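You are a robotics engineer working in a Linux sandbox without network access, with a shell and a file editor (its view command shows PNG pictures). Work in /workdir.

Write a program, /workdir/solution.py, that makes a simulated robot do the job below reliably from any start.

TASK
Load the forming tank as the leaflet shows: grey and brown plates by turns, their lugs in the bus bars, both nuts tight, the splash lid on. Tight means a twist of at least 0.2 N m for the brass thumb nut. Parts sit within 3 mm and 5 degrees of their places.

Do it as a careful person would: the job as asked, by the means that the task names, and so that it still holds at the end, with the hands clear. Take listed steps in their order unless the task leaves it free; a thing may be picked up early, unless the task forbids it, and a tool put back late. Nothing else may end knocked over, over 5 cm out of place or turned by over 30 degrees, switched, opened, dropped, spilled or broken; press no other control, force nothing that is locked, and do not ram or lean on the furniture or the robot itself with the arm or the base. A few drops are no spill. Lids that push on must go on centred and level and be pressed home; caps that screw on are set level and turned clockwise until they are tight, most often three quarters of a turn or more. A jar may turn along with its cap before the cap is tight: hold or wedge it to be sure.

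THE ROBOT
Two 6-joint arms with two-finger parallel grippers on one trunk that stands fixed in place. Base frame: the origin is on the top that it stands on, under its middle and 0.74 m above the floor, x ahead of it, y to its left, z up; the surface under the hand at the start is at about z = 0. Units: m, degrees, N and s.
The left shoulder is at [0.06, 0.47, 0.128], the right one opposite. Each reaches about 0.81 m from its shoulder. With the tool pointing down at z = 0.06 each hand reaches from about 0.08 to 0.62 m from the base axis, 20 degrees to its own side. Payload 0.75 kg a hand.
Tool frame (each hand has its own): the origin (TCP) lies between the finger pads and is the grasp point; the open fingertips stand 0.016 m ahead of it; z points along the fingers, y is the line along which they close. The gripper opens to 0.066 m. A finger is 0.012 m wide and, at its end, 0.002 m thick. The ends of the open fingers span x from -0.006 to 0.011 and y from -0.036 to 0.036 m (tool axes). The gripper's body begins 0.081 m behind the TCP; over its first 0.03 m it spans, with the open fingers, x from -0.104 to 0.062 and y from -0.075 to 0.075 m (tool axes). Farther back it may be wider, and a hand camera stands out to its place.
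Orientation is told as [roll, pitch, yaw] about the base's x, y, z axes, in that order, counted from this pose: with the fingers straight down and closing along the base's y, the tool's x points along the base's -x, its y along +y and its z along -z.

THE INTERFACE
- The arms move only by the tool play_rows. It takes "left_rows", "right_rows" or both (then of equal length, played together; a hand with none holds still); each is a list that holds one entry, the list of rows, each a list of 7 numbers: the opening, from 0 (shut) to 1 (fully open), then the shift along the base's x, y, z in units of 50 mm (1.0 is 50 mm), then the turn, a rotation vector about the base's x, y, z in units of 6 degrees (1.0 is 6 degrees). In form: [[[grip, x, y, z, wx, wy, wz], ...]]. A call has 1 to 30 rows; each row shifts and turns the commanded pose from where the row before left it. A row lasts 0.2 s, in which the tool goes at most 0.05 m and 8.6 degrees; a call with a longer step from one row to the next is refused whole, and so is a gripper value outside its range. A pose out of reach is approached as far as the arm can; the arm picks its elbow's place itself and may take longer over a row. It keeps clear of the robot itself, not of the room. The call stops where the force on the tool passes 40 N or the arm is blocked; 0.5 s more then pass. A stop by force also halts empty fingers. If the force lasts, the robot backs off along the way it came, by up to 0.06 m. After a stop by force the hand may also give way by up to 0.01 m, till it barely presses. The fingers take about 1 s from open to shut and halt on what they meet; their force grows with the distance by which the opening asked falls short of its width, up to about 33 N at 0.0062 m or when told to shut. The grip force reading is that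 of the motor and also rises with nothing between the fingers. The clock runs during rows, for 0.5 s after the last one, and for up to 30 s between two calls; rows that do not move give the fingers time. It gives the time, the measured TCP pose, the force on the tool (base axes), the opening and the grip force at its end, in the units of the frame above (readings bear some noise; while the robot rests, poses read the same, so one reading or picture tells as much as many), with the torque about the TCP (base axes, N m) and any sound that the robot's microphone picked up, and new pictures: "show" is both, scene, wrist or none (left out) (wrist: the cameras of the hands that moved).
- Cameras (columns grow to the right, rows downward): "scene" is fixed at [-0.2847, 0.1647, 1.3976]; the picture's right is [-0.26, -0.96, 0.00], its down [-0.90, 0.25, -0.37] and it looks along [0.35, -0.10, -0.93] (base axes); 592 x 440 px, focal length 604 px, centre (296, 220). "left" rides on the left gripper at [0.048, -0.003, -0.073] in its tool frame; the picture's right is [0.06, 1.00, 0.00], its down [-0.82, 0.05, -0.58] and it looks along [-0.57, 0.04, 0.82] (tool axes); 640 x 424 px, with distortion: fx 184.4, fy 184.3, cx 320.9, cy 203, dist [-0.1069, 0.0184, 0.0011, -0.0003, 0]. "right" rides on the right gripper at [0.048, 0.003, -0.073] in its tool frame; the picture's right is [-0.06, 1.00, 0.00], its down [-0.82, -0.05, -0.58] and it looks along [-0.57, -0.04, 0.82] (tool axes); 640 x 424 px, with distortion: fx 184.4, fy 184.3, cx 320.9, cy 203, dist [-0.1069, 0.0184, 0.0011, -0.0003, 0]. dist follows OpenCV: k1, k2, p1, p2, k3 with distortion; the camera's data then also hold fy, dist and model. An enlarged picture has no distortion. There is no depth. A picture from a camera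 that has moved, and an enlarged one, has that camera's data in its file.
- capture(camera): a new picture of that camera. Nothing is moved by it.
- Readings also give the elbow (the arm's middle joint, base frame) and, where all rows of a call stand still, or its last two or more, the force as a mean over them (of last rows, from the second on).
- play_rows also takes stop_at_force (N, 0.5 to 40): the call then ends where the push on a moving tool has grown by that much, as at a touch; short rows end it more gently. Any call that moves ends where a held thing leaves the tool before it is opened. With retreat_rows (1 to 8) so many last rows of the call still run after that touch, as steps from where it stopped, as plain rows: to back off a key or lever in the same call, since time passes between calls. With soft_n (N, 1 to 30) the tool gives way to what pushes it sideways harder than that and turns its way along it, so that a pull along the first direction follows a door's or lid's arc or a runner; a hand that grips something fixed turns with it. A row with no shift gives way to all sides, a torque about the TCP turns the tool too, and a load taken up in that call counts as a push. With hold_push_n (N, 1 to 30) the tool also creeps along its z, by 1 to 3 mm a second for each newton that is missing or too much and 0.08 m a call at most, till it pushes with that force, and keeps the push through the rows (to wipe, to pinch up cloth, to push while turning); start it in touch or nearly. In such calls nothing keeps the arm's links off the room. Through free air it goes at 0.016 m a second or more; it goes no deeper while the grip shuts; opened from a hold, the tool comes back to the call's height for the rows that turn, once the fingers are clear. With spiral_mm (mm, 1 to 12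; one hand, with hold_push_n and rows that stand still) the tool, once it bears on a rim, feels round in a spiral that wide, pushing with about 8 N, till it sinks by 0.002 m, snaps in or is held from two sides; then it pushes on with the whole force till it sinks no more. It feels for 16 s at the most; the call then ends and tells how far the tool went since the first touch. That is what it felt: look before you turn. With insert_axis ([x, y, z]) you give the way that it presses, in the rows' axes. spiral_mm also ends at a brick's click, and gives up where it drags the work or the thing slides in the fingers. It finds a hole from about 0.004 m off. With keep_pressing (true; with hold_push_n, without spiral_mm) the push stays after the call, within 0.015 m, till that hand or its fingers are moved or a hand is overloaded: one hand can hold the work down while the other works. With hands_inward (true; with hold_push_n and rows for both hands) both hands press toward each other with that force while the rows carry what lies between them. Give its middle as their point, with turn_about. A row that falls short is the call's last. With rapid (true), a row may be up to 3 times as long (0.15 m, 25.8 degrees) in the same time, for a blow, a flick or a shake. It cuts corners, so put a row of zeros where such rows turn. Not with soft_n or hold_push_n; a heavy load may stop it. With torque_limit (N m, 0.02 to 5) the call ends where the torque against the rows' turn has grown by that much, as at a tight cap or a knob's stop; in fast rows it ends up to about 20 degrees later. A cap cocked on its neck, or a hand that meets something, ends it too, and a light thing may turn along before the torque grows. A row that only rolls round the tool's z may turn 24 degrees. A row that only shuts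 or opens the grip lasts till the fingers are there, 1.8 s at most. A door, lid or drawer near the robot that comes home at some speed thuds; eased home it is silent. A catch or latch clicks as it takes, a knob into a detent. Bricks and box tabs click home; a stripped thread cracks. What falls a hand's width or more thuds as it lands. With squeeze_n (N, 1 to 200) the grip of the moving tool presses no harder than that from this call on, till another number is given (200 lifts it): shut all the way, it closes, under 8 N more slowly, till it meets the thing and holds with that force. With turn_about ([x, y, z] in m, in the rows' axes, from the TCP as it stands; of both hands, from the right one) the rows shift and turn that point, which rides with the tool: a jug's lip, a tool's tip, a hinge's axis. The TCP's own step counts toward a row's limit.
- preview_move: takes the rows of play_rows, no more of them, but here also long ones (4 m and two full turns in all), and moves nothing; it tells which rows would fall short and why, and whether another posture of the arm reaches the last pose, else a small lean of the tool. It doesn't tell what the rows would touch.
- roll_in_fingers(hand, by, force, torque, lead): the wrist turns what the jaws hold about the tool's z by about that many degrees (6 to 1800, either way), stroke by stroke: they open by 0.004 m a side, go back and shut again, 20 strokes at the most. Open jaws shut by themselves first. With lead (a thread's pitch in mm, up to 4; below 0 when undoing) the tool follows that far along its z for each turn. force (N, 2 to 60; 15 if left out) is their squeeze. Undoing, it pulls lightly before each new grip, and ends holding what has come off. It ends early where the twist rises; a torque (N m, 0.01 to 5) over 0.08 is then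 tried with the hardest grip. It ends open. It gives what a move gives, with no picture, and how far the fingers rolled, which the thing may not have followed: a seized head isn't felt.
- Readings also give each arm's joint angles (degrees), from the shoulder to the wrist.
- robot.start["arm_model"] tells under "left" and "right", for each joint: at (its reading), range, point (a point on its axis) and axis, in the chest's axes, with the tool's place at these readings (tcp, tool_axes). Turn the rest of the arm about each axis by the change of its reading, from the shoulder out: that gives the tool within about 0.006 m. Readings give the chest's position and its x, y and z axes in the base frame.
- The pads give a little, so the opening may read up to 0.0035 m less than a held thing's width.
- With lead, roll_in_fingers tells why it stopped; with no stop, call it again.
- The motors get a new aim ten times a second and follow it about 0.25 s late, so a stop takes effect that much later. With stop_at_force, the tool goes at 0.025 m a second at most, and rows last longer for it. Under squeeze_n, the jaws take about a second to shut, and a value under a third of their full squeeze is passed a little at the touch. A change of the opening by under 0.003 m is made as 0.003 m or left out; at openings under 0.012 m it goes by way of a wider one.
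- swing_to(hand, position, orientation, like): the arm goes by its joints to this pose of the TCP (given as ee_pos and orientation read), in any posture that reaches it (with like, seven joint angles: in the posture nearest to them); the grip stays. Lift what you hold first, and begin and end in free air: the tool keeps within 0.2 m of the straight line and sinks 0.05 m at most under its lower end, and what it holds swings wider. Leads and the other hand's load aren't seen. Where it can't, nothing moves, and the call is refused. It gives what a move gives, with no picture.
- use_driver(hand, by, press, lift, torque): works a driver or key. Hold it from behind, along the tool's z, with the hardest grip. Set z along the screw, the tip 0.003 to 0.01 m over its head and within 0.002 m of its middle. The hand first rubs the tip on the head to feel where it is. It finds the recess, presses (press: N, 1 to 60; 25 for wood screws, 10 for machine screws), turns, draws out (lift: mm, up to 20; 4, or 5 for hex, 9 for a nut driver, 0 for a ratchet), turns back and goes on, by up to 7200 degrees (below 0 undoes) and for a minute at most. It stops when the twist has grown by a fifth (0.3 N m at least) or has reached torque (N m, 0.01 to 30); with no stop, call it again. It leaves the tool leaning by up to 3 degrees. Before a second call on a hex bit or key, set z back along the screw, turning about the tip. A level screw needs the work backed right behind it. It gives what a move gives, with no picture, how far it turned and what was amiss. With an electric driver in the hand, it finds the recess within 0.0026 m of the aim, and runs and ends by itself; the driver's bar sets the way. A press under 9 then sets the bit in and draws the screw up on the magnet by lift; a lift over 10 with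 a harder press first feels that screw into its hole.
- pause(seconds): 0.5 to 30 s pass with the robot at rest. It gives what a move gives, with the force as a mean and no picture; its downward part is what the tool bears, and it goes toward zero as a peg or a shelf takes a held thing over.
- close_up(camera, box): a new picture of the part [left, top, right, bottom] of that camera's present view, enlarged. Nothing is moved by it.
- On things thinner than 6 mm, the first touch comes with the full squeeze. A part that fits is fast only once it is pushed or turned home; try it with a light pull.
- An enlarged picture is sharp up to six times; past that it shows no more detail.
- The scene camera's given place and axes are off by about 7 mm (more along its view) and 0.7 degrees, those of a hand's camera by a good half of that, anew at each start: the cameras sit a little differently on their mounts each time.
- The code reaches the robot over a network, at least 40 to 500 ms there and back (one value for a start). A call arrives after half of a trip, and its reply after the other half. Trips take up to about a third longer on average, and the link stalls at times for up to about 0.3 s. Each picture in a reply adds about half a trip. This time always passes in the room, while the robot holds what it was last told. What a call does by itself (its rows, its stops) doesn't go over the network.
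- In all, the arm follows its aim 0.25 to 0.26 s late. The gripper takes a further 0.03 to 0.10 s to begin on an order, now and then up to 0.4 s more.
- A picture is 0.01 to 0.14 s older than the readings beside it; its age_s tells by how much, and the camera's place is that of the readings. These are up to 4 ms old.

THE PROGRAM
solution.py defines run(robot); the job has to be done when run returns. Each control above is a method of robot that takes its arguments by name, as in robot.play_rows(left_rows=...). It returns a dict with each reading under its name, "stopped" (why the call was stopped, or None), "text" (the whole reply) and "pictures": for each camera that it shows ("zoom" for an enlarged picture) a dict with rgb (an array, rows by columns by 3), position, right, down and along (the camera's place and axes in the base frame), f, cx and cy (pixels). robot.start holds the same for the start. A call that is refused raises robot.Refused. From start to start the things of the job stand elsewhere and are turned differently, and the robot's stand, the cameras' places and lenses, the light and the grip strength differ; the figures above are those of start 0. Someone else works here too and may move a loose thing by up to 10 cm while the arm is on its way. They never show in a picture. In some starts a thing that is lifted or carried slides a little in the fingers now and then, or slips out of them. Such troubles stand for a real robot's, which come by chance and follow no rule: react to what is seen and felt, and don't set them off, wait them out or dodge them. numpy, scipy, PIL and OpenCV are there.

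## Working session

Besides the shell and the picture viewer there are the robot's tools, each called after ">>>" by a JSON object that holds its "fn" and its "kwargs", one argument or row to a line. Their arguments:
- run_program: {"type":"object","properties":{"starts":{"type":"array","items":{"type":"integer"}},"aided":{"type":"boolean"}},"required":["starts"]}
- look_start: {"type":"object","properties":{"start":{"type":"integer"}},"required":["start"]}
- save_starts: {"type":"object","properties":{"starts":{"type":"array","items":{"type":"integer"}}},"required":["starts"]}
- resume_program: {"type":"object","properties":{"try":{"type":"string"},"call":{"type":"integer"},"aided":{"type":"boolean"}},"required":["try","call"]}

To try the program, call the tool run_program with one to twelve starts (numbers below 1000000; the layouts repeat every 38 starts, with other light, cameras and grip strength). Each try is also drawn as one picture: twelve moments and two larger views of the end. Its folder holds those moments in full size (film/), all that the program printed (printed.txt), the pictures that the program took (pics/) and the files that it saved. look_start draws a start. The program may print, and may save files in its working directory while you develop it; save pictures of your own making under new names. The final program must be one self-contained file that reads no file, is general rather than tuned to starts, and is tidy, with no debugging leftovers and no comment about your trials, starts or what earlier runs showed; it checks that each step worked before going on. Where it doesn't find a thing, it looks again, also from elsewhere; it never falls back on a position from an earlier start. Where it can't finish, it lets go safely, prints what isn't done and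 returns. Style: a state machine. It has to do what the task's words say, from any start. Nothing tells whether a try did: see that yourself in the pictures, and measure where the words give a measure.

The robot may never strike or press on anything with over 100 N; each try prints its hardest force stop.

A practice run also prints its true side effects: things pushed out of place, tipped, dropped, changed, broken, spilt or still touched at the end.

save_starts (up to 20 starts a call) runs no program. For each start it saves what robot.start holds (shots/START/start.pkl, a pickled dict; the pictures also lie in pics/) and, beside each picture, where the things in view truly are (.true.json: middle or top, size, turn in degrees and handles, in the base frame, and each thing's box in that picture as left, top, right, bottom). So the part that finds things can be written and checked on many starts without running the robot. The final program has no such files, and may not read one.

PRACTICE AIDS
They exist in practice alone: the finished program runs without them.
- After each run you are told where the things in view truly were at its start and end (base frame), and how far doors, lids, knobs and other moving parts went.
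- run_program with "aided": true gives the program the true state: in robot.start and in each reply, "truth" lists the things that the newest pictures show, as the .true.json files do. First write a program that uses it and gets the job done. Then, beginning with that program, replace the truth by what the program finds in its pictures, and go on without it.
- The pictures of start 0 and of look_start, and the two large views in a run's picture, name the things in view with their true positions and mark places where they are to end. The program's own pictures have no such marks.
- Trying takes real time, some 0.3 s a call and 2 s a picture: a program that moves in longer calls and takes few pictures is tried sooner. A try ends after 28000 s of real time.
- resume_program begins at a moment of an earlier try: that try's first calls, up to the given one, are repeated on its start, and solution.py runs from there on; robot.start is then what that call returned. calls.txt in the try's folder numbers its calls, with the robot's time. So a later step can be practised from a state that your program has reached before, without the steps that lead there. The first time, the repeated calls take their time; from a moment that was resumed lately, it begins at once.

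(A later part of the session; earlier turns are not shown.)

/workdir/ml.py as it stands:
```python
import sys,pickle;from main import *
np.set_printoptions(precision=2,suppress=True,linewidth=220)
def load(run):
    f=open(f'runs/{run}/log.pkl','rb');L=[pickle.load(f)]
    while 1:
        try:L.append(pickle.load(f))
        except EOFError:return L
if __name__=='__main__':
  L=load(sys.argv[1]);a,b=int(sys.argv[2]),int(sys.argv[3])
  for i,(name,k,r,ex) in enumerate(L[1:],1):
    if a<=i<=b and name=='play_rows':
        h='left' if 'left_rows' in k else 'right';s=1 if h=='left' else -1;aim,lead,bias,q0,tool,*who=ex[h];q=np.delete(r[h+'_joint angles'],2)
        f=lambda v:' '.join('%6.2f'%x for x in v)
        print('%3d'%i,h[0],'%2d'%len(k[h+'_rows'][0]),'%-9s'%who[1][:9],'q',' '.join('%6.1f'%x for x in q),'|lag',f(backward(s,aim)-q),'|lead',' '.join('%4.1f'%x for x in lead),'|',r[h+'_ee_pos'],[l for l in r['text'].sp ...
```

```bash
cd /workdir; sed -n 401,760p p3.py; cat dev.py
```

```text
            self.watch(part, apply(part.pose(), part.bounds(25 * MM)))
            miss = gap(part.pose(), at_height(move.goal, mouth)) / UNIT
            depth = mouth - apply(part.pose(), part.bounds(0)[::2])[:, 2].max()
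            print('entered', miss.round(1), round(-depth / MM, 1))  #D
            if depth > min(4.5 * MM, (mouth - goal[2, 3] - part.rest) / 2) and abs(miss[:2]).max() < 4:
                return
            move.trials += 1
            move.arm.go(shifted(move.arm.tool, z=mouth + 6 * MM - part.pose()[2, 3]), step=.01)
        raise Trouble(f'the {part.name} does not go in')

    def draw_out(self, part):
        """Slide a part from under the overhanging foot of an arm."""
        points = apply(part.T, part.shape.edges[:, 0])[:, :2]
        for foot in apply(inv(self.calibration.station()), [(.06, .47, 0), (.06, -.47, 0)])[:, :2]:
            nearest = min(points - foot, key=np.linalg.norm)
            reach = np.linalg.norm(nearest)
            if reach < FOOT_RADIUS:
                part.T = shifted(part.T, *nearest * (FOOT_RADIUS / reach - 1), 2 * MM)
                part.holder.go(part.T @ inv(part.in_hand), step=.01, touching=True)

    # ------------------------------------------------------------ states: each returns the next one

    def find_tank(self):
        """Find the tank and the leaflet, and with them how far off each arm's readings are."""
        x, y = ((.29, .15), (.24, .12), (.33, .22))[self.setbacks() % 3]
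        for arm in self.arms:
            arm.go(at_height(arm.tool, .3), inv(self.calibration.station()) @ hand_pose((x, arm.side * y, .3)))
        views = [arm.view() for arm in self.arms]
        for arm, view in zip(self.arms, views):
            view.T = arm.tool @ arm.mount
            arm.table = view.table = table_tint(view)
            arm.mount = inv(Fit([view], finger_edges(arm.width), arm.tool, (3.5, 3.5, 3.5, .3, .3, .3)).T) @ view.T
            view.T, view.screen = arm.tool @ arm.mount, self.hands()
            tank, top = Plan(view, PEDESTAL_TOP).tank(), pose((0, 0, PEDESTAL_TOP))
            fit = Fit([view], self.scenery(), tank @ top, (6, 10, 15, 4, 4, 3), inv(top), search=30000)
            if fit.score < .5:
                raise Trouble(f'the {arm.name} hand does not see the tank')
            arm.found_at(inv(fit.T) @ arm.tool, fit.spread)
            view.T = arm.tool @ arm.mount
            view.screen = FIXTURES + hand_shape(arm.width).at(arm.tool).grown(2 * MM)
        fit = Fit(views, LEAFLET, pose((.25, 0, 0), turn(90)), (80, 40, 2, .5, .5, 10), search=20000)
        print('leaflet', np.round(fit.scores, 2), (fit.T[:3, 3] / MM).round(), angles(fit.T[:3, :3]).round())  #D
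        self.leaflet = LEAFLET.at(fit.T).grown(5 * MM) if fit.score > .3 else Shape()
        return self.choose

    def count_plates(self):
        """See that each slot of a rack holds a plate, and which way its lug stands."""
        colour, views = self.uncounted[0], []
        arm = self.arms[colour == 'brown']
        self.stand_by(self.other(arm))
        for y in (.36, .29):
            self.travel(arm, hand_pose((0, arm.side * y, .2), -90 * arm.side))
            view = self.look(arm)
            for loose in 'blue', 'red', 'green', 'brass':
                self.spot(loose, view)
            views.append(self.look(arm, apply(RACKS[colour][0], box(-50, 50, -90, 90, 0, 115) * MM)))
        plates = [p for p in self.parts if p.colour == colour]
        for plate in plates:
            plate.T = self.measure(plate, views, (.7, 1, .5, 2, .5, .7)).T
        for plate in plates:
            self.orient(plate, views)
        for plate in plates:
            score = self.measure(plate, views, (.7, 1, .5, 1, .5, .7)).score
            print('count', round(score, 2), round(plate.cover(views, plate.T), 2))  #D
            if score < .45 or plate.cover(views, plate.T) < .5:
                plate.forget()
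        self.uncounted.remove(colour)
        return self.choose

    def find_plate(self):
        """Look round the spot where a plate was last known, and find how it rests now."""
        plate, views = next(p for p in self.parts if isinstance(p, Plate) and p.T is None), []
        region = apply(at_height(pose(plate.last[:3, 3]), 0), box(-70, 70, -90, 90, 0, 130) * MM)
        aside = (0, -.04, .03)[self.setbacks() % 3]
        for arm in self.arms:
            y = arm.side * plate.last[1, 3]
            for behind in (.11, .05) * bool(y > -.1):
                self.stand_by(self.other(arm))
                self.stand_by(arm, hand_pose((aside, arm.side * (np.clip(y, .17, .33) + behind), .2), -90 * arm.side))
                views.append(self.look(arm, region))
        plate.shape = PLATE_BODY
        fits = [self.measure(plate, views, sigma, T=T) for T, sigma in self.landings(plate)]
        fits = [f for f in fits if f.score > .45 and plate.cover(views, f.T) > .5]
        for f in sorted(fits, key=lambda f: -f.score)[:4]: print('  landing', round(f.score, 2), round(plate.cover(views, f.T), 2), (f.T[:3, 3] / MM).round(), angles(f.T[:3, :3]).round())  #D
        if not fits:
            raise Trouble(f'the {plate.name} is not found')
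        plate.T, plate.loose = max(fits, key=lambda f: f.score + plate.cover(views, f.T) / 2).T, False
        self.orient(plate, views)
        plate.seated = any(p.colour == plate.colour and is_home(plate.T, p.T) for p in self.places)
        return self.choose

    def choose(self):
        """Decide what to do next, and with which arm and grip."""
        place = self.next_place()
        if place is None:
            return self.finish
        if self.uncounted:
            return self.count_plates
        if any(isinstance(p, Plate) and p.T is None for p in self.parts):
            return self.find_plate
        there = self.occupant(place)
        if there and there.seated:
            place.done = not isinstance(there, Nut)
            return self.choose if place.done else self.tighten
        taken = [self.occupant(p) for p in self.places if p.done]
        parts = [p for p in self.parts if p.colour == place.colour and p not in taken and p.T is not None]
        if not parts:
            return self.search
        parts = [there] if there else parts
        moves = [m for m in (self.plan(p, place) for p in parts) if m]
        moves = moves or [m for m in (self.plan_relay(p, place) for p in parts[:2]) if m]
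        if not moves:
            parts[self.setbacks() % len(parts)].forget()
            raise Trouble(f'no grip leads to the {place.name}')
        self.move = m = min(moves, key=lambda m: m.cost)
        print('MOVE', m.arm.name, m.part.name, '->', m.place.name, round(m.cost, 1), angles((m.goal @ m.grasp)[:3, :3] @ DOWN).round(), m.spin, m.opening)  #D
        return self.fetch

    def search(self):
        """Look over the table from one lookout after another for the part that is due, and last at its place."""
        place = self.next_place()
        colour = place.colour
        for x, y, yaw in LOOKOUTS:
            for arm in self.arms[::1 if colour == 'blue' else -1]:
                post = hand_pose((x, arm.side * y, .22), arm.side * yaw)
                if arm.reaches(post):
                    self.stand_by(self.other(arm))
                    self.stand_by(arm, post)
                    if self.spot(colour, self.look(arm)):
                        return self.choose
        for arm in self.arms:
            self.stand_by(arm)
        part = next(p for p in self.parts if p.colour == colour and p.T is None)
        part.T = shifted(place.T, z=part.rest)
        fit = self.measure(part, self.survey(part), (2, 2, 8, 2, 3, 2))
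        if fit.score < .65:
            self.lose(part, 'is not found')
        part.T, part.loose, part.seated = fit.T, False, is_home(fit.T, part.T)
        return self.choose

    def fetch(self):
        """Look at the part once more from close above, and grip it."""
        arm, part, grasp = self.move.arm, self.move.part, self.move.grasp
        self.stand_by(self.other(arm))
        expected = part.T @ pose(R=turn(self.move.spin))
        arm.opening = max(self.move.opening, 40 * part.loose) * MM
        self.travel(arm, raised(expected, 48) @ grasp)
        if part.loose:
            for _ in range(4):
                before = part.T
                if part not in self.spot(part.colour, self.look(arm)):
                    self.lose(part, 'is gone from where it lay')
                if np.linalg.norm(gap(part.T, before)[:2]) < 4 * MM:
                    break
            turned = wrap(gap(part.T, expected)[5], 180) * (not isinstance(part, Nut))
            if np.linalg.norm(gap(part.T, expected)[:2]) > 15 * MM or abs(turned) > 10:
                print('MOVED', (gap(part.T, expected) / UNIT).round(1))  #D
                raise Trouble(f'the {part.name} has moved')
        else:
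            view = self.look(arm, apply(part.T, part.bounds(0) + box(-10, 10, -70, 70, 0, 0) * MM))
            fit = self.measure(part, [view], (.7, 1, .5, 1.5, .5, .7))
            if fit.score > .5:
                part.T = fit.T
        period = 360 / len(part.turns) if not isinstance(part, Nut) else 1
        yaw = angles(expected[:3, :3])[0]
        yaw += wrap(angles(part.T[:3, :3])[0] - yaw, period)
        pinch = apply(grasp, PINCH)
        part.T = part.T @ pose(R=turn(yaw - angles(part.T[:3, :3])[0]))
        taken = part.T if part.T[2, 2] < .996 else pose(apply(part.T, pinch), turn(yaw)) @ pose(-pinch)
        pick = taken @ grasp
        arm.opening = self.move.opening * MM
        self.failed_picks.append((arm, pick))
        arm.settle(raised(taken, 22) @ grasp, (2, 2, 6), PINCH, 2)
        if not (arm.go(raised(taken, 2) @ grasp, step=.012) and arm.tool[2, 3] < pick[2, 3] + 9 * MM):
            raise Trouble(f'the fingers do not get down to the {part.name}')
        arm.settle(pick, (1.5, 1.5, 1.8), PINCH, 1.5)
        arm.grip(0, squeeze_n=200)
        print('grip', arm.width, (gap(arm.tool, pick) / UNIT).round(1))  #D
        part.in_hand, part.holder, part.seated = pinched(inv(arm.tool) @ part.T), arm, False
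        if not part.is_held():
            self.lose(part, 'was missed by the fingers')
        self.failed_picks.pop()
        self.draw_out(part)
        return self.carry

    def carry(self):
        arm, part, place = self.move.arm, self.move.part, self.move.place
        way = [T @ inv(part.in_hand) for T in self.way_in(part, place, self.move.goal, arm)]
        height = part.carrying_height()
        free = height if in_tank(part.T) else 50 * MM
        if part.pose()[2, 3] < free and not arm.go(at_height(part.pose(), free) @ inv(part.in_hand), step=.015, touching=True):
            self.feel(part)
            raise Trouble(f'the {part.name} does not come up')
        self.travel(arm, *way, height=height)
        return self.insert

    def insert(self):
        part, goal = self.move.part, self.move.goal
        if isinstance(part, (Bar, Lid)):
            watcher = self.other(self.move.arm)
            self.stand_by(watcher, hand_pose((goal[0, 3] + .03, watcher.side * .22, .24)))
        for mouth in self.move.place.mouths:
            self.enter(self.move, mouth)
        if isinstance(part, Plate):
            self.lower(part, goal, goal[2, 3] + self.headroom(part, goal, inv(part.in_hand), part.leaving) - 1 * MM)
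        self.feel(part)
        return self.release

    def release(self):
        arm, part = self.move.arm, self.move.part
        arm.grip(part.leaving * MM)
        part.holder, part.T, part.loose = None, shifted(self.move.goal, z=part.rest), False
        arm.go(shifted(arm.tool, z=40 * MM), step=.015, touching=True)
        arm.opening = FULL_OPENING
        self.travel(arm, shifted(arm.tool, z=10 * MM))
        return self.check

    def check(self):
        part = self.move.part
        views = self.survey(part)
        fit = self.measure(part, views, (1, 1, 4, 1, 2, 1))
        print('CHECK', np.round(fit.scores, 2), (gap(fit.T, part.T) / UNIT).round(1))  #D
        if isinstance(part, Plate): print('lug', round(self.lug_evidence(part, views), 2), round(part.cover(views, fit.T), 2))  #D
        if fit.score < .4 or isinstance(part, Plate) and self.lug_evidence(part, views) < 0:
            self.lose(part, 'is not seen at its place')
        part.seated = is_home(fit.T, part.T)
        if not part.seated:
            part.T = fit.T
            raise Trouble(f'the {part.name} has not gone home')
        return self.choose

    def tighten(self):
        """Run the nut down its stud in strokes of the wrist, then twist it tight with the full grip."""
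        place = self.next_place()
        nut, arm = self.occupant(place), self.arms[bool(place.T[1, 3] < 0)]
        self.stand_by(self.other(arm))
        yaw = STROKE / 2 - arm.side * arm.joints(hand_pose(place.T[:3, 3]))[0]

        def grasp():
            return hand_pose((*place.T[:2, 3], nut.T[2, 3] + 21.5 * MM), yaw)

        def height():
            fit = self.measure(nut, self.survey(nut), (.5, .5, 3, 1, 1, .1))
            print('nut', np.round(fit.scores, 2), (gap(fit.T, place.T) / UNIT).round(1))  #D
            if fit.score < .35:
                raise Trouble('the nut is not seen on its stud')
            nut.T = at_height(place.T, fit.T[2, 3])
            return nut.T[2, 3] - place.T[2, 3]

        arm.opening = nut.leaving * MM
        self.travel(arm, shifted(grasp(), z=20 * MM))
        height()
        for stroke in range(16):
            arm.settle(grasp(), (1.2, 1.2, 2), PINCH, 1.5)
            arm.grip(0, squeeze_n=10)
            free = arm.roll(STROKE, torque_limit=.1)
            print('stroke', free, arm.width, arm.torque, arm.q[5])  #D
            arm.grip(nut.leaving * MM, squeeze_n=200)
            arm.roll(-STROKE / 2 + arm.side * arm.q[5])
            nut.T = shifted(nut.T, z=-free * THREAD_PITCH * STROKE / 360)
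            if (not free or stroke % 3 == 2) and height() < 1.5 * MM and not free:
                break
        else:
            raise Trouble('the nut does not run down')
        arm.settle(grasp(), (1.2, 1.2, 2), PINCH, 1.5)
        arm.grip(0)
        for _ in range(25):
            arm.roll(3)
            print('twist', arm.width, arm.torque, arm.q[5])  #D
            place.done = abs(arm.torque) >= TIGHT
            if place.done:
                break
        arm.grip(nut.leaving * MM)
        arm.go(shifted(arm.tool, z=30 * MM), step=.015, touching=True)
        if not place.done:
            raise Trouble('the nut does not get tight')
        return self.choose

    def recover(self):
        """After a trouble, try again with a part that is still held; otherwise get the hands clear and plan anew."""
        move, tired = self.move, self.setbacks() >= PATIENCE
        if move and move.part.holder:
            self.feel(move.part)
            move.retries += 1
            return self.put_back if tired or move.part.loose and move.retries > 1 else self.carry
        if not self.leaflet:
            return None if tired else self.find_tank
        for arm in self.arms[::move.arm.side if move else 1]:
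            if move and arm.opening < move.part.leaving * MM:
                arm.grip(move.part.leaving * MM)
            self.stand_by(arm)
        return None if tired else self.choose

    def put_back(self):
        """Set the held part down where it was taken from."""
        arm, part = self.move.arm, self.move.part
        above = at_height(part.T, (self.move.place.mouths[0] if in_tank(part.T) else RACK_RIM) + 5 * MM) @ inv(part.in_hand)
        self.travel(arm, above)
        arm.settle(above, (.8, .8, 3), part.in_hand[:3, 3])
        arm.go(part.T @ inv(part.in_hand), step=.007, touching=True)
        arm.grip(self.move.opening * MM)
        part.holder = None
        return self.recover

    def finish(self):
        for arm in self.arms:
            self.stand_by(arm)

    # ------------------------------------------------------------ troubles

    @staticmethod
    def lose(part, why):
        part.forget()
        raise Trouble(f'the {part.name} {why}')

    def feel(self, part):
        if not part.is_held():
            self.lose(part, 'has slipped from the fingers')

    def setbacks(self):
        return self.troubles.count(self.next_place())

    def run(self, state=None):
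        state = state or self.find_tank
        while state:
            try:
                state = state()
            except (Trouble, self.robot.Refused) as trouble:
                print('Trouble:', trouble)
                self.troubles.append(self.next_place())
                state = self.recover if self.setbacks() < PATIENCE + 3 else None
        left = [place.name for place in self.places if not place.done]
        print('Not done: ' + ', '.join(left) if left else 'The tank is loaded.')


def is_home(T, goal):
    miss = abs(gap(T, goal) / UNIT)
    return miss[:3].max() < 2.8 and miss[3:].max() < 2.5


def rack_slots(colour):
    rack, slots = RACKS[colour]
    return [rack @ pose((0, (k - (slots - 1) / 2) * RACK_PITCH, RACK_FLOOR)) for k in range(slots)]


def in_tank(T):
    return abs(T[0, 3]) < .05 and abs(T[1, 3]) < .11


def pinched(in_hand):
    """A part's pose in the hand once the fingers have drawn it flat into their middle."""
    normal = in_hand[:3, 1] * np.sign(in_hand[1, 1])
    T = pose(PINCH) @ twist(np.r_[0, 0, 0, np.degrees(np.cross(normal, (0, 1, 0)))]) @ pose(-PINCH) @ in_hand
    return shifted(T, y=-T[1, 3])


def run(robot):
    Job(robot).run()
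"""dev wrapper: logs calls, draws fits, replays"""
import pickle,os,sys,time,traceback,numpy as np,cv2,builtins
np.set_printoptions(precision=2,suppress=True,linewidth=200)
def draw(view,items):
    im=((view.rgb/255.)**.75*255).astype('uint8').copy()
    for (T,P,D),col in items:
        uv,n=view.trace(T,P,D)
        for p in uv[np.isfinite(uv).all(1)&(abs(uv)<5000).all(1)]: cv2.circle(im,tuple(np.round(p*16).astype(int)),9,col,-1,cv2.LINE_AA,4)
    return im
class Rec:
    def __init__(s,r,log=None):
        s.r=r;s.n=0;s.replay=log;s.t0=time.time();s.busy=0
        if log is None: s.start=r.start;s.Refused=r.Refused;s.f=open('log.pkl','wb');pickle.dump(s.pack(dict(r.start)),s.f)
        else: s.f=open(log,'rb');s.start=s.unpack(pickle.load(s.f));s.Refused=type('Refused',(Exception,),{})
        s.last=s.start;s.truth=s.start.get('truth')
    def pack(s,r):
        r=dict(r);r['pictures']={k:{**v,'rgb':cv2.imencode('.png',v['rgb'],[cv2.IMWRITE_PNG_COMPRESSION,1])[1]} for k,v in (r.get('pictures') or {}).items()};return r
    def unpack(s,r):
        for v in r['pictures'].values(): v['rgb']=cv2.imdecode(v['rgb'],1)
        return r
    def __getattr__(s,name):
        if name.startswith('_'): raise AttributeError(name)
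        def call(**k):
            s.n+=1;t=time.time()
            if s.replay:
                nm,_,r,_=pickle.load(s.f);r=s.unpack(r)
                if nm!=name: raise SystemExit(f'replay diverged at {s.n}: {nm} vs {name}')
            else:
                r=getattr(s.r,name)(**k);pickle.dump((name,k,s.pack(r),s.extra() if 'extra' in s.__dict__ else None),s.f);s.f.flush()
            s.busy+=time.time()-t
            if r.get('truth'): s.truth=r['truth']
            if r.get('t') is not None: s.last=r
            if r.get('stopped'): (s.pr if 'torque grew' in r['stopped'] else print)('  STOPPED',s.n,name,r['stopped'][:150])
            if 'sound' in r.get('text','') or name not in('play_rows','capture','close_up'): print('  TEXT',name,[l for l in r['text'].split('\n') if not l.startswith(('left_','right_','chest','t:','truth'))])
            return r
        return call
def wrap(G,body=None,out='.'):
    def run(robot,log=None):
        R=Rec(robot,log);os.makedirs(out+'/fits',exist_ok=True);Fit=G['Fit'];init=Fit.__init__;U=np.array([1e3]*3+[1]*3)
        lf=open(out+'/log.txt','w')
        def pr(*a,**k):
            builtins.print('[%d %.0fs]'%(R.n,R.last['t']),*a,flush=True,file=lf)
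            if str(a[0]).startswith(('Trouble','SLID','MOVED','Not','Done','The')): builtins.print('[%d %.0fs]'%(R.n,R.last['t']),*a,flush=True)
        G['print']=builtins.print if body and not G.get('QUIET') and 0 else pr;R.pr=pr
        fl=open(out+'/fits.txt','w')
        vi=G['View'].__init__
        def vinit(s,p): vi(s,p);s.n=R.n;s.items=[]
        G['View'].__init__=vinit
        def finit(s,views,shape,A,sigma,*a,**k):
            t=time.time();init(s,views,shape,A,sigma,*a,**k);who=sys._getframe(1).f_code.co_name+'<'+sys._getframe(2).f_code.co_name
            builtins.print(R.n,who,[v.n for v in views],np.round(s.scores,2),[len(o[1]) for o in s.outlines],'x',s.x*U,'sig',np.array(sigma,float),'left',s.spread,'%.1fs'%(time.time()-t),file=fl,flush=True)
            for v,P,D in s.outlines:
                v.items.append(((s.T,P,D,v.T),[(255,0,255),(0,255,0),(255,255,0),(0,255,255)][min(len(v.items),1+len(v.items)%3) if len(v.items) else 0]))
                T0=v.T;its=[((T0@G['inv'](Tv)@T,P,D),c) for (T,P,D,Tv),c in v.items]
                cv2.imwrite(out+'/fits/%04d.jpg'%v.n,draw(v,its)[...,::-1],[cv2.IMWRITE_JPEG_QUALITY,92])
        Fit.__init__=finit
        if G.get('CK'):
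            import cloud;job=cloud.load(G,G['CK']);job.robot=R
            for a in job.arms: a.robot=R
        else: job=G['Job'](R)
        G['JOB']=job
        R.extra=lambda:{a.name:(a.aim.copy(),a.lead.copy(),None,a.q.copy(),a.tool,sys._getframe(3).f_code.co_name,sys._getframe(4).f_code.co_name) for a in job.arms}
        def save(name):
            for a in job.arms: a.robot=None
            job.robot=None
            import cloud;cloud.dump(job,G,out+'/ck/%04d_%s.pkl'%(R.n,name))
            job.robot=R
            for a in job.arms: a.robot=R
        os.makedirs(out+'/ck',exist_ok=True)
        def hook(name):
            f=getattr(G['Job'],name)
            def g(s,*a,**k): save(name);return f(s,*a,**k)
            g.__name__=name;setattr(G['Job'],name,g)
        for n in ('choose','tighten','insert','recover','count_plates','find_plate'):
            if hasattr(G['Job'],n): hook(n)
        try:
            (body or G['Job'].run)(job)
        except Exception: traceback.print_exc(file=sys.stdout)
        builtins.print('real %.0f s, in calls %.0f s, cpu %.0f s, calls %d, cal'%(time.time()-R.t0,R.busy,time.process_time(),R.n),job.calibration.x)
    return run
if __name__=='__main__':
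    d=sys.argv[1];G={'__name__':'sol'};exec(compile(open('main.py').read(),'main.py','exec'),G)
    os.makedirs('rp',exist_ok=True);wrap(G,None,'rp')(None,f'runs/{d}/log.pkl')
```

```bash
cd /workdir; cat tspot.py mkspot.py pv2.py; grep -n -B3 -A12 "MOVED" runs/022_start36/log.txt | cut -c1-170 | head -60
```

```text
import sys,pickle,numpy as np,cv2,main,dev
from main import *
np.set_printoptions(precision=1,suppress=True,linewidth=200)
D=pickle.load(open('spot.pkl','rb'));NAME={'blue':'blue bus','red':'red bus','green':'splash','brass':'brass'}
def mk(d):
    v=View({**d['pic'],'rgb':cv2.imdecode(d['pic']['rgb'],1)});v.T=d['tools'][d['hand']]@d['mount'];v.table=d['table']
    v.screen=v.hands=sum((hand_shape(d['w'][h]).at(d['tools'][h]).grown(1*MM) for h in d['w']),Shape());return v
def truths(d,c): return [inv(d['S'])@pose((*t['centre'][:2],0),turn(t['yaw'])) for t in d['truth'] if NAME[c] in t['name'] and t['centre'][2]<.03 and t.get('tilt',0)<10]
if __name__=='__main__':
  for c in sys.argv[1].split(','):
    for d in D:
        tr=truths(d,c)
        if not tr: continue
        v=mk(d)
        if not v.shows(tr[0][:3,3][None],-40)[0] or np.linalg.norm(gap(tr[0],v.T)[:2])>(.2 if d['who']=='fetch' else .35): continue
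        j=Job.__new__(Job);j.parts=[Bar('blue',BAR),Bar('red',BAR),Lid('green',LID)]
        seen=j.spot(c,v);e=(inv(tr[0])@seen[0].T)[:2,3]/MM if seen else None
        print(d['run'],d['n'],d['who'],c,e,getattr(seen[0],'note','') if seen else '', '<<<<' if e is not None and abs(e).max()>8 else '',flush=True)
import sys,glob,pickle,numpy as np,cloud,main
from main import *
G=vars(main);out=[]
for d in sorted(glob.glob('runs/022_*')+glob.glob('runs/020_*')+glob.glob('runs/018_*')):
    cks=sorted(glob.glob(d+'/ck/*_choose.pkl'))
    if len(cks)<2: continue
    job=cloud.load(G,cks[1]);st=job.calibration.x[:2]
    S=pose((min((.31,.26,.21),key=lambda v:abs(v-st[0]/1e3)),min((.03,-.02,-.07),key=lambda v:abs(v-st[1]/1e3)),0))
    f=open(d+'/log.pkl','rb');pickle.load(f);prev=None;n=0;w={'left':.066,'right':.066}
    while 1:
        try: name,k,r,ex=pickle.load(f)
        except EOFError: break
        n+=1
        if prev:
            prev['tools']={h:ex[h][4] for h in ex};out.append(prev);prev=None
        for h in w: w[h]=r.get(h+'_grip_width') or w[h]
        if name=='capture' and ex['left'][5]=='look':
            h=k['camera'];arm=job.arms[h=='right']
            prev=dict(run=d[5:],n=n,who=ex[h][6],hand=h,pic=r['pictures'][h],mount=arm.mount,table=arm.table,w=dict(w),S=S,truth=[t for t in r.get('truth') or [] if 'plate' not in t['name']])
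pickle.dump(out,open('spot.pkl','wb'));print(len(out))
import sys,cv2,numpy as np
from ml import load
L=load(sys.argv[1]);ims=[]
for n in map(int,sys.argv[2:]):
    for k,v in L[n][2]['pictures'].items():
        im=cv2.imdecode(v['rgb'],1)[...,::-1];im=((im/255.)**.75*255).astype('uint8').copy();cv2.putText(im,str(n),(5,20),0,.6,(0,255,255),2);ims.append(cv2.resize(im,(640,424)))
while len(ims)%2: ims.append(ims[0]*0)
cv2.imwrite('v/a.png',np.vstack([np.hstack(ims[i:i+2]) for i in range(0,len(ims),2)]))
120-[280 451s] MOVE left blue bar -> blue bar 0.0 [-90.   0.   0.] 0 40
121-[284 459s] Trouble: the blue bar is gone from where it lay
122-[288 466s] MOVE left blue bar -> blue bar 63.6 [-90. -28.  -0.] 180 40
123:[291 474s] MOVED [ -32.1  -69.    -2.2    0.1   -0.2 -179.9]
124-[291 474s] Trouble: the blue bar has moved
125-[293 483s] MOVE left blue bar -> blue bar 8.2 [-90. -28.  -0.] 180 40
126-[300 496s] grip 0.0158 [-0.8 -0.5 -0.3  0.   0.2 -0.4]
127-[303 504s] Trouble: the blue bar has slipped from the fingers
128-[307 510s] MOVE left blue bar -> blue bar 2.0 [-90.   0.   0.] 0 30
129-[312 518s] grip 0.0156 [ 0.3  0.4  1.2 -0.   0.1  0.1]
130-[317 526s] miss [-3.5 -0.3  1.   0.7  0.1 -0.1]
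131-[323 532s] miss [ 0.9  0.9  0.2 -0.2  0.2  0.2]
132-[329 537s] miss [ 0.3  0.9 -0.5  0.3 -0.1 -0.2]
133-[334 542s] miss [ 0.4 -0.8  2.3 -0.2  0.1 -0.2]
134-[337 544s] miss [ 0.5  0.6  0.1 -0.   0.   0.2]
135-[338 547s] lower 119 [ 0.3 -1.2  5.8 -0.3 -0.4 -0.2] [ 1.2 -2.9  9.3]
--
225-[643 860s] entered [ 0.9 -9.8 -3.4  3.4 -0.1 -0.1] 2.7
226-[644 863s] Trouble: the blue bar does not go in
227-[656 890s] MOVE left blue bar -> blue bar 5.8 [-90. -10.  -0.] 0 30
228:[660 897s] MOVED [-15.  -25.6  -1.9   0.9   0.3 179. ]
229-[660 897s] Trouble: the blue bar has moved
230-[662 908s] Not done: blue bar, red bar, nut on the blue bar, nut on the red bar, splash lid
```

```bash
cd /workdir; python3 pv2.py 022_start36 283 287 289 291
```

```text
(no output)
```

View /workdir/v/a.png

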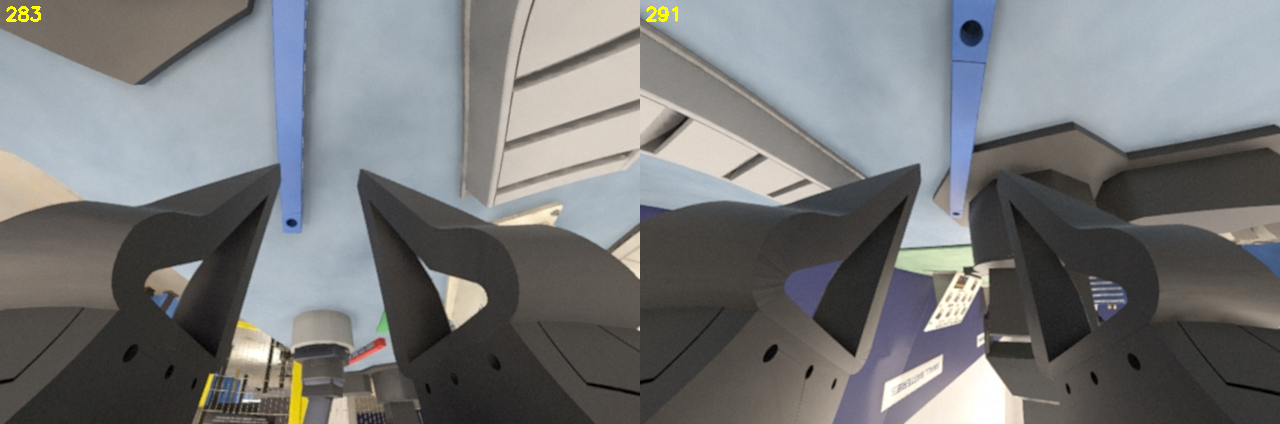

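```bash
cd /workdir; grep -B9 "cannot be lined" runs/022_start23/log.txt runs/022_start25/log.txt | cut -d- -f2- | cut -c1-120; cat ml.py | head -30; n=$(grep "cannot be lined" runs/022_start25/log.txt | head -1 | sed 's/\[\([0-9]*\).*/\1/'); awk -v n=$n '$1>n-22 && $1<=n' runs/022_start25/fits.txt | cut -c1-190
```

```text
[514 964s] MOVE right green lid -> splash lid 0.1 [90.  0.  0.] 0 32
[522 978s] grip 0.0108 [-0.6  0.1 -1.3 -0.1 -0.1 -0. ]
[527 986s] miss [4.1 0.5 8.2 0.4 0.  0.1]
[531 991s] miss [ 0.2  0.2 -0.6  1.5 -0.2 -0. ]
[537 998s] miss [-0.6  2.4  0.7  0.9 -0.1  0.1]
[543 1006s] miss [-1.1  1.3  2.   1.1  0.   0. ]
[548 1012s] miss [-0.8 -2.4  0.  -2.3  0.3  0.1]
[553 1018s] miss [ 0.5  1.5 -0.6  1.4  0.2  0.2]
[558 1024s] miss [ 0.4 -1.9 -0.8 -1.8 -0.1 -0.1]
runs/022_start23/log.txt:[560 1029s] Trouble: the green lid cannot be lined up
-
[293 500s] MOVE right red bar -> red bar 2.0 [ 90. -10.   0.] 0 40
[300 517s] grip 0.0159 [-0.4 -0.5  0.7  0.1 -0.   0.3]
[305 526s] miss [ 2.5 -4.6  3.8 -0.7 -0.1 -0.6]
[311 532s] miss [ 0.4  0.1 -0.   0.7  0.   0.2]
[317 538s] miss [ 0.8  1.1  0.6  0.3 -0.   0. ]
[323 544s] miss [-1.5 -0.   1.4  0.   0.1  0.2]
[329 551s] miss [-1.3 -0.7 -3.6 -0.5  0.5 -0. ]
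[335 557s] miss [ 0.1  1.4  0.9  0.5  0.1 -0. ]
[341 563s] miss [ 0.8  2.5  4.5  0.9 -0.  -0. ]
runs/022_start25/log.txt:[343 567s] Trouble: the red bar cannot be lined up
import sys,pickle;from main import *
np.set_printoptions(precision=2,suppress=True,linewidth=220)
def load(run):
    f=open(f'runs/{run}/log.pkl','rb');L=[pickle.load(f)]
    while 1:
        try:L.append(pickle.load(f))
        except EOFError:return L
if __name__=='__main__':
  L=load(sys.argv[1]);a,b=int(sys.argv[2]),int(sys.argv[3])
  for i,(name,k,r,ex) in enumerate(L[1:],1):
    if a<=i<=b and name=='play_rows':
        h='left' if 'left_rows' in k else 'right';s=1 if h=='left' else -1;aim,lead,bias,q0,tool,*who=ex[h];q=np.delete(r[h+'_joint angles'],2)
        f=lambda v:' '.join('%6.2f'%x for x in v)
        print('%3d'%i,h[0],'%2d'%len(k[h+'_rows'][0]),'%-9s'%who[1][:9],'q',' '.join('%6.1f'%x for x in q),'|lag',f(backward(s,aim)-q),'|lead',' '.join('%4.1f'%x for x in lead),'|',r[h+'_ee_pos'],[l for l in r['text'].split('\n') if not l.startswith(('left_','right_','chest','t:','truth'))] if len(sys.argv)>4 else '')
322 look<watch [322] [0.77] [343] x [ 0.07  0.09 -1.75 -0.13  0.12 -0.02] sig [1.64 1.47 2.18 0.42 0.43 0.43] left [0.41 0.2  0.36 0.11 0.32 0.19] 0.4s
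323 look<watch [323] [0.73] [836] x [-0.03  0.25 -0.15  0.    0.01  0.03] sig [1.51 1.48 2.04 0.41 0.42 0.42] left [0.3  0.18 0.47 0.07 0.09 0.04] 0.4s
323 measure<watch [322, 323] [0.77 0.81] [83, 151] x [-0.44 -0.08  0.3  -0.07  0.09 -0.01] sig [3.  1.  2.5 0.3 2.  0.7] left [0.25 0.08 0.57 0.27 0.38 0.07] 0.1s
323 measure<watch [322, 323] [0.77 0.81] [83, 151] x [-0.45 -0.08  0.31 -0.07  0.1  -0.01] sig [10.5   1.    5.83  0.3   7.    0.7 ] left [0.25 0.09 0.59 0.27 0.39 0.07] 0.2s
328 look<watch [328] [0.78] [330] x [-0.07 -0.22  0.69 -0.09  0.06  0.04] sig [1.63 1.46 2.17 0.42 0.42 0.43] left [0.41 0.2  0.36 0.1  0.33 0.19] 0.5s
329 look<watch [329] [0.75] [782] x [-0.13  0.18  0.06  0.   -0.06  0.  ] sig [1.5  1.48 2.04 0.41 0.42 0.42] left [0.32 0.19 0.48 0.07 0.1  0.05] 0.4s
329 measure<watch [328, 329] [0.76 0.78] [81, 151] x [ 0.34 -0.12  0.13 -0.07  0.06 -0.03] sig [3.  1.  2.5 0.3 2.  0.7] left [0.25 0.09 0.58 0.27 0.38 0.07] 0.2s
329 measure<watch [328, 329] [0.76 0.78] [81, 151] x [ 0.34 -0.12  0.15 -0.06  0.07 -0.03] sig [10.5   1.    5.83  0.3   7.    0.7 ] left [0.25 0.09 0.6  0.27 0.4  0.07] 0.2s
334 look<watch [334] [0.76] [358] x [ 0.27  0.03  0.91  0.23 -0.38  0.  ] sig [1.62 1.46 2.17 0.42 0.42 0.42] left [0.36 0.2  0.28 0.11 0.23 0.16] 0.3s
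335 look<watch [335] [0.73] [832] x [ 0.11  0.15 -0.07 -0.02  0.01  0.01] sig [1.49 1.48 2.04 0.41 0.42 0.42] left [0.3  0.19 0.5  0.07 0.09 0.04] 0.9s
335 measure<watch [334, 335] [0.82 0.83] [85, 149] x [ 0.07 -0.02 -0.58 -0.08 -0.12  0.03] sig [3.  1.  2.5 0.3 2.  0.7] left [0.25 0.08 0.53 0.27 0.35 0.07] 0.2s
335 measure<watch [334, 335] [0.82 0.83] [84, 149] x [ 0.07 -0.02 -0.6  -0.08 -0.14  0.03] sig [10.5   1.    5.83  0.3   7.    0.7 ] left [0.25 0.08 0.55 0.27 0.36 0.07] 0.3s
340 look<watch [340] [0.77] [341] x [-0.7  -0.41 -0.46 -0.06 -0.04 -0.04] sig [1.62 1.45 2.16 0.42 0.42 0.42] left [0.36 0.22 0.29 0.11 0.22 0.16] 0.5s
341 look<watch [341] [0.71] [898] x [ 0.15  0.07  0.1   0.   -0.   -0.01] sig [1.48 1.48 2.04 0.41 0.42 0.42] left [0.28 0.18 0.46 0.06 0.09 0.04] 0.4s
341 measure<watch [340, 341] [0.82 0.86] [83, 151] x [-0.14  0.04 -0.24 -0.04 -0.28  0.03] sig [3.  1.  2.5 0.3 2.  0.7] left [0.24 0.08 0.51 0.27 0.34 0.06] 0.2s
341 measure<watch [340, 341] [0.83 0.86] [82, 151] x [-0.17  0.04 -0.29 -0.03 -0.28  0.03] sig [10.5   1.    5.83  0.3   7.    0.7 ] left [0.25 0.08 0.53 0.27 0.35 0.06] 0.1s
```

```bash
cd /workdir; python3 ml.py 022_start25 301 342 | cut -c1-200; python3 ml.py 022_start23 528 560 | cut -c1-200
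```

```text
301 r  5 carry     q   89.3   -4.0  128.5    5.6   50.3  -48.8 |lag   0.26  -1.84  -1.12  -0.49   0.13   0.86 |lead -0.6 -1.0 -1.0 -1.0  1.0  1.0 | [0.0487, -0.1655, 0.0633] 
302 r 15 travel    q   64.5   34.0   53.4    1.3   85.0  -29.7 |lag   0.29  -1.42  -0.35  -0.15  -0.09   0.03 |lead -1.0 -0.2  1.0 -0.9 -1.0  0.1 | [0.2894, 0.0222, 0.1586] 
303 l 14 travel    q   38.3   -4.7   93.0    4.1   92.8   39.4 |lag   0.22  -0.04  -1.05   0.13   0.13  -0.18 |lead  1.0  1.0 -1.0 -0.3  1.0  1.0 | [0.3103, 0.2535, 0.2417] 
306 r  2 settle    q   64.8   34.9   53.6    1.6   84.7  -30.2 |lag   0.03  -1.20   0.03   0.29  -1.06  -0.06 |lead  1.0  1.0  1.0  1.0 -1.0 -1.0 | [0.2869, 0.0246, 0.1503] 
307 r  2 settle    q   64.8   34.9   53.6    1.9   84.0  -30.1 |lag   0.00  -2.77   0.03  -0.01  -0.36  -0.03 |lead  0.6 -1.0  1.0  1.0 -1.0 -0.1 | [0.287, 0.0271, 0.1506] 
308 r  2 settle    q   64.8   34.7   53.7    1.9   83.7  -30.1 |lag  -0.02  -2.57  -0.07  -0.16  -0.06  -0.04 |lead  0.2 -1.0  1.0 -0.3 -1.0 -0.2 | [0.2872, 0.0279, 0.1517] 
309 r  2 settle    q   64.7   34.1   54.0    1.9   83.7  -30.2 |lag   0.05  -1.97  -0.37  -0.25   0.22   0.04 |lead -0.2 -1.0  1.0 -1.0  0.4 -0.3 | [0.2867, 0.0265, 0.1556] 
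312 r  2 settle    q   64.9   34.0   53.5    1.2   84.4  -29.5 |lag   0.06   0.17  -1.73   0.17   0.68  -0.13 |lead  1.0  1.0 -1.0 -1.0  1.0  1.0 | [0.2869, 0.0255, 0.1588] 
313 r  2 settle    q   65.0   34.3   52.9    1.6   84.7  -29.7 |lag  -0.05  -0.13  -1.13   0.01   0.38  -0.23 |lead  0.9  1.0 -1.0  1.0  1.0 -1.0 | [0.2861, 0.0273, 0.1595] 
314 r  2 settle    q   65.0   34.8   52.2    1.6   85.2  -30.1 |lag  -0.12  -0.63  -0.43  -0.12  -0.12   0.17 |lead -0.2  1.0 -1.0 -0.1  1.0 -1.0 | [0.2863, 0.0275, 0.1577] 
315 r  2 settle    q   64.9   34.8   52.4    1.6   85.0  -29.8 |lag  -0.08  -1.21   0.27  -0.23  -0.32   0.17 |lead -1.0  0.3  1.0 -1.0 -1.0  1.0 | [0.2872, 0.0277, 0.1568] 
318 r  2 settle    q   64.9   34.8   52.5    1.5   85.5  -29.4 |lag   0.04  -2.04   0.01  -0.11  -0.41  -0.16 |lead -0.4 -0.8  1.0 -1.0 -0.0  1.0 | [0.2867, 0.0256, 0.156] 
319 r  2 settle    q   64.9   34.8   52.5    1.1   85.1  -29.6 |lag   0.08  -2.23   0.01   0.30  -0.20  -0.26 |lead  0.3 -1.0  1.0 -0.9 -1.0 -1.0 | [0.2883, 0.0263, 0.1564] 
320 r  2 settle    q   65.1   34.8   52.9    1.5   84.7  -29.8 |lag  -0.07  -2.23  -0.39   0.13   0.20  -0.06 |lead  0.9 -1.0  1.0  1.0 -1.0 -1.0 | [0.2855, 0.0276, 0.1545] 
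321 r  2 settle    q   65.0   34.8   52.6    1.8   85.2  -29.8 |lag  -0.07  -2.23  -0.99  -0.17   0.10   0.08 |lead -0.4 -1.0 -1.0  1.0  1.0 -0.1 | [0.2851, 0.027, 0.1564] 
324 r  2 settle    q   64.9   34.7   52.2    1.8   85.2  -29.7 |lag  -0.04  -0.94  -0.33  -0.24  -0.42   0.18 |lead -1.0  0.2 -0.4 -0.7 -1.0  1.0 | [0.2863, 0.0275, 0.1588] 
325 r  2 settle    q   64.9   35.2   52.6    1.3   84.8  -29.7 |lag  -0.02  -0.84  -0.09   0.21  -0.02   0.18 |lead -0.7  1.0  1.0 -1.0 -1.0  1.0 | [0.2877, 0.0273, 0.1523] 
326 r  2 settle    q   64.9   35.2   52.8    1.6   85.1  -29.7 |lag   0.00  -2.41  -0.29   0.15   0.05   0.18 |lead -0.4 -1.0  1.0  1.0  0.8  1.0 | [0.2865, 0.0262, 0.1515] 
327 r  2 settle    q   64.9   35.2   52.7    1.9   85.4  -29.7 |lag   0.03  -2.41  -0.83  -0.15  -0.49   0.18 |lead -0.1 -1.0 -0.4  1.0 -0.4  1.0 | [0.2853, 0.0261, 0.152] 
330 r  2 settle    q   64.9   35.1   52.4    1.4   84.9  -29.7 |lag  -0.01  -2.40  -0.44   0.16  -0.02   0.02 |lead -0.1 -1.0 -0.3 -1.0 -1.0  0.5 | [0.2876, 0.0277, 0.155] 
331 r  2 settle    q   64.9   34.5   53.6    1.7   84.7  -29.7 |lag  -0.01  -1.80  -1.04   0.10   0.55  -0.05 |lead -0.1 -1.0  1.0  1.0  0.8 -0.0 | [0.2854, 0.0252, 0.1532] 
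332 r  2 settle    q   64.9   34.5   52.6    1.7   85.3  -29.7 |lag  -0.01  -0.23  -0.94   0.08  -0.02  -0.13 |lead -0.2  1.0 -1.0  0.8  1.0 -0.5 | [0.2857, 0.0261, 0.1584] 
333 r  2 settle    q   64.9   34.5   52.9    1.7   84.5  -29.7 |lag  -0.02  -0.23  -0.75   0.06   0.38  -0.20 |lead -0.2  1.0  0.1  0.7 -1.0 -1.0 | [0.2864, 0.0277, 0.1572] 
336 r  2 settle    q   64.9   34.6   52.7    1.2   85.3  -29.7 |lag   0.11  -0.52  -0.98   0.06  -0.15  -0.02 |lead  0.5  1.0 -1.0 -1.0  1.0 -0.5 | [0.287, 0.0256, 0.1574] 
337 r  2 settle    q   65.0   34.7   52.6    1.5   84.5  -29.6 |lag   0.04  -0.62  -0.58  -0.02   0.25  -0.04 |lead  1.0  1.0 -0.3  0.8 -1.0  0.0 | [0.2868, 0.0289, 0.1576] 
338 r  2 settle    q   65.0   34.7   53.2    1.5   85.3  -30.0 |lag   0.02  -1.09  -0.58  -0.17  -0.15   0.29 |lead  0.7  0.4  1.0 -0.4  1.0 -0.4 | [0.2848, 0.0245, 0.1535] 
339 r  2 settle    q   65.0   34.7   51.9    1.5   85.2  -29.5 |lag  -0.00  -1.56  -0.18  -0.24  -0.45   0.00 |lead  0.4 -0.2 -1.0 -1.0 -1.0  1.0 | [0.2867, 0.0286, 0.1606] 
342 r  2 settle    q   65.1   34.7   52.6    0.9   85.3  -29.4 |lag   0.08  -0.85  -0.21   0.11   0.00   0.10 |lead  1.0  0.5  1.0 -1.0  0.0  1.0 | [0.2865, 0.026, 0.1573] 
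528 r  2 settle    q   61.1   33.4   51.6   -0.1   94.2  -28.8 |lag   0.03  -2.29  -0.06  -0.03  -0.04   0.45 |lead  1.0 -1.0  1.0 -1.0 -1.0  1.0 | [0.3101, -0.0183, 0.1724] 
529 r  2 settle    q   61.1   33.1   52.0   -0.1   94.2  -28.4 |lag   0.00  -1.99  -0.46   0.09   0.28   0.05 |lead  0.6 -1.0  1.0 -0.1  0.6  1.0 | [0.3093, -0.0193, 0.1732] 
532 r  2 settle    q   61.3   34.4   49.3   -0.4   96.9  -28.3 |lag   0.13  -0.21  -1.31  -0.37   0.20   0.22 |lead  1.0  1.0 -1.0 -1.0  1.0  1.0 | [0.3084, -0.0193, 0.1753] 
533 r  2 settle    q   61.3   34.9   48.5   -0.4   97.2  -28.3 |lag   0.13  -0.71  -0.51  -0.37  -0.10   0.22 |lead  1.0  1.0 -1.0 -1.0  1.0  1.0 | [0.3095, -0.0178, 0.1748] 
534 r  2 settle    q   61.5   34.9   49.5   -0.9   96.3  -28.1 |lag  -0.07  -1.87  -0.61   0.13   0.40   0.02 |lead  1.0 -0.5  1.0 -1.0 -1.0  1.0 | [0.3093, -0.0176, 0.1694] 
535 r  2 settle    q   61.5   34.9   48.8   -0.7   97.1  -28.1 |lag  -0.16  -2.27  -0.81   0.17   0.00  -0.18 |lead -0.4 -1.0 -1.0  1.0  1.0 -0.3 | [0.3085, -0.0175, 0.1735] 
538 r  2 settle    q   61.5   34.9   48.0   -0.8   98.0  -28.0 |lag  -0.09  -0.10  -0.89  -0.35   0.29  -0.11 |lead -0.7  1.0 -1.0 -1.0  1.0 -0.2 | [0.3084, -0.0189, 0.1773] 
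539 r  2 settle    q   61.5   35.1   48.6   -1.2   98.0  -28.0 |lag  -0.11  -0.30  -0.80   0.05   0.29  -0.24 |lead -1.0  1.0  0.5 -1.0  1.0 -1.0 | [0.3088, -0.0208, 0.1726] 
540 r  2 settle    q   61.5   35.4   48.4   -1.2   98.0  -28.0 |lag  -0.11  -0.60  -1.29   0.25   0.29  -0.24 |lead -1.0  1.0 -1.0  0.7  1.0 -1.0 | [0.3095, -0.0202, 0.1709] 
541 r  2 settle    q   61.5   35.4   47.4   -0.8   98.8  -28.0 |lag  -0.11  -0.96  -0.29  -0.11  -0.51  -0.24 |lead -1.0  0.5 -1.0  1.0  1.0 -1.0 | [0.3084, -0.0194, 0.1755] 
544 r  2 settle    q   61.4   36.1   46.9   -1.4   99.4  -28.0 |lag   0.17  -0.24  -1.92  -0.09   0.93  -0.15 |lead -0.2  1.0 -1.0 -1.0  1.0 -1.0 | [0.3099, -0.0206, 0.1723] 
545 r  2 settle    q   61.4   36.1   46.8   -1.4   99.6  -28.0 |lag   0.25  -0.24  -1.82  -0.04   0.73  -0.15 |lead  1.0  1.0 -1.0 -0.7  1.0 -1.0 | [0.3099, -0.0207, 0.1732] 
546 r  2 settle    q   61.6   36.8   45.5   -1.4  100.6  -28.1 |lag   0.05  -0.94  -0.52  -0.00  -0.27  -0.05 |lead  1.0  1.0 -1.0 -0.3  1.0 -1.0 | [0.3086, -0.0195, 0.1737] 
549 r  2 settle    q   61.6   35.0   48.8   -0.7   97.1  -28.1 |lag  -0.41  -2.38   0.08   0.32  -0.34  -0.24 |lead -1.0 -1.0  1.0  1.0 -1.0 -1.0 | [0.3078, -0.0174, 0.1718] 
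550 r  2 settle    q   61.5   35.0   48.9   -0.7   97.1  -28.1 |lag  -0.31  -2.38  -0.02   0.32  -0.34  -0.24 |lead -1.0 -1.0  1.0  1.0 -1.0 -1.0 | [0.3082, -0.0177, 0.1721] 
551 r  2 settle    q   61.1   34.9   48.9   -0.3   97.1  -28.4 |lag   0.09  -2.28  -0.02  -0.08  -0.34   0.06 |lead -1.0 -1.0  1.0  1.0 -1.0 -1.0 | [0.3099, -0.0191, 0.1724] 
554 r  2 settle    q   61.3   35.8   46.7   -1.2   99.4  -27.9 |lag   0.20  -0.49  -0.64  -0.03  -0.17   0.03 |lead  1.0  1.0 -1.0 -1.0  1.0  1.0 | [0.3103, -0.0204, 0.176] 
555 r  2 settle    q   61.3   35.8   47.1   -1.1   99.0  -28.0 |lag   0.20  -0.49  -0.14  -0.02  -0.17  -0.06 |lead  1.0  1.0  1.0 -0.1 -1.0 -0.2 | [0.3102, -0.0201, 0.174] 
556 r  2 settle    q   61.4   35.9   47.1   -1.1   98.9  -28.0 |lag   0.10  -0.59  -0.14  -0.03   0.00  -0.10 |lead  1.0  1.0  1.0 -0.2 -0.7 -0.5 | [0.3098, -0.0194, 0.1733] 
559 r  2 settle    q   61.3   34.6   49.4   -0.1   96.5  -28.0 |lag  -0.27  -2.36   0.05   0.08  -0.32  -0.35 |lead -1.0 -1.0  1.0  1.0 -1.0 -1.0 | [0.3079, -0.0174, 0.1724] 
560 r  2 settle    q   61.1   34.6   49.5   -0.1   96.5  -28.2 |lag  -0.07  -2.36  -0.05   0.04  -0.32  -0.15 |lead -1.0 -1.0  1.0  0.6 -1.0 -1.0 | [0.31, -0.0188, 0.1727] 
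```

```bash
cd /workdir; awk '$1>=536 && $1<=558' runs/022_start23/fits.txt | grep -v "sig \[10" | sed 's/sig.*left/left/' | cut -c1-190
```

```text
536 look<watch [536] [0.87] [181] x [-0.19 -0.29  0.07 -0.02  0.05 -0.01] left [0.48 0.4  0.44 0.12 0.3  0.15] 0.6s
537 look<watch [537] [0.64] [673] x [-0.18  0.5  -0.4   0.02 -0.01  0.01] left [0.23 0.22 0.48 0.1  0.08 0.04] 0.3s
537 measure<watch [536, 537] [0.66 0.8 ] [102, 159] x [ 1.1   0.07  0.84  0.16 -0.96  0.1 ] left [0.22 0.06 0.31 0.18 0.35 0.09] 0.1s
542 look<watch [542] [0.85] [192] x [-0.12  0.13  0.85  0.12  0.06  0.12] left [0.48 0.33 0.43 0.12 0.29 0.13] 0.4s
543 look<watch [543] [0.64] [625] x [-0.1   0.4  -0.16 -0.02 -0.01  0.05] left [0.24 0.21 0.48 0.09 0.08 0.04] 0.4s
543 measure<watch [542, 543] [0.65 0.81] [98, 155] x [ 0.63  0.06 -0.64  0.04 -1.13  0.28] left [0.23 0.06 0.31 0.18 0.37 0.1 ] 0.1s
547 look<watch [547] [0.84] [206] x [ 0.7  -0.11 -0.87 -0.09 -0.02 -0.07] left [0.46 0.3  0.41 0.12 0.29 0.13] 0.4s
548 look<watch [548] [0.64] [644] x [ 0.04  0.13  0.08  0.01 -0.06 -0.03] left [0.24 0.22 0.48 0.1  0.08 0.04] 0.5s
548 measure<watch [547, 548] [0.73 0.8 ] [88, 152] x [-1.62 -0.03 -0.16  0.15  2.11  0.16] left [0.2  0.07 0.3  0.19 0.38 0.1 ] 0.2s
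552 look<watch [552] [0.85] [175] x [ 0.01  0.03  0.62  0.07 -0.02 -0.11] left [0.47 0.34 0.44 0.12 0.29 0.14] 0.4s
553 look<watch [553] [0.63] [679] x [0.04 0.03 0.11 0.03 0.   0.02] left [0.23 0.22 0.48 0.1  0.08 0.04] 0.5s
553 measure<watch [552, 553] [0.7  0.81] [99, 159] x [ 1.31 -0.04  0.76  0.04 -1.48  0.16] left [0.22 0.06 0.3  0.18 0.36 0.1 ] 0.2s
557 look<watch [557] [0.84] [184] x [ 0.04 -0.14 -0.2  -0.02  0.02  0.01] left [0.48 0.35 0.44 0.12 0.3  0.14] 0.5s
558 look<watch [558] [0.63] [680] x [ 0.03  0.12  0.13 -0.   -0.03 -0.  ] left [0.23 0.22 0.48 0.09 0.08 0.04] 0.4s
558 measure<watch [557, 558] [0.63 0.8 ] [100, 157] x [-1.59  0.05 -0.75  0.03  1.96  0.16] left [0.24 0.07 0.34 0.18 0.45 0.1 ] 0.2s
```

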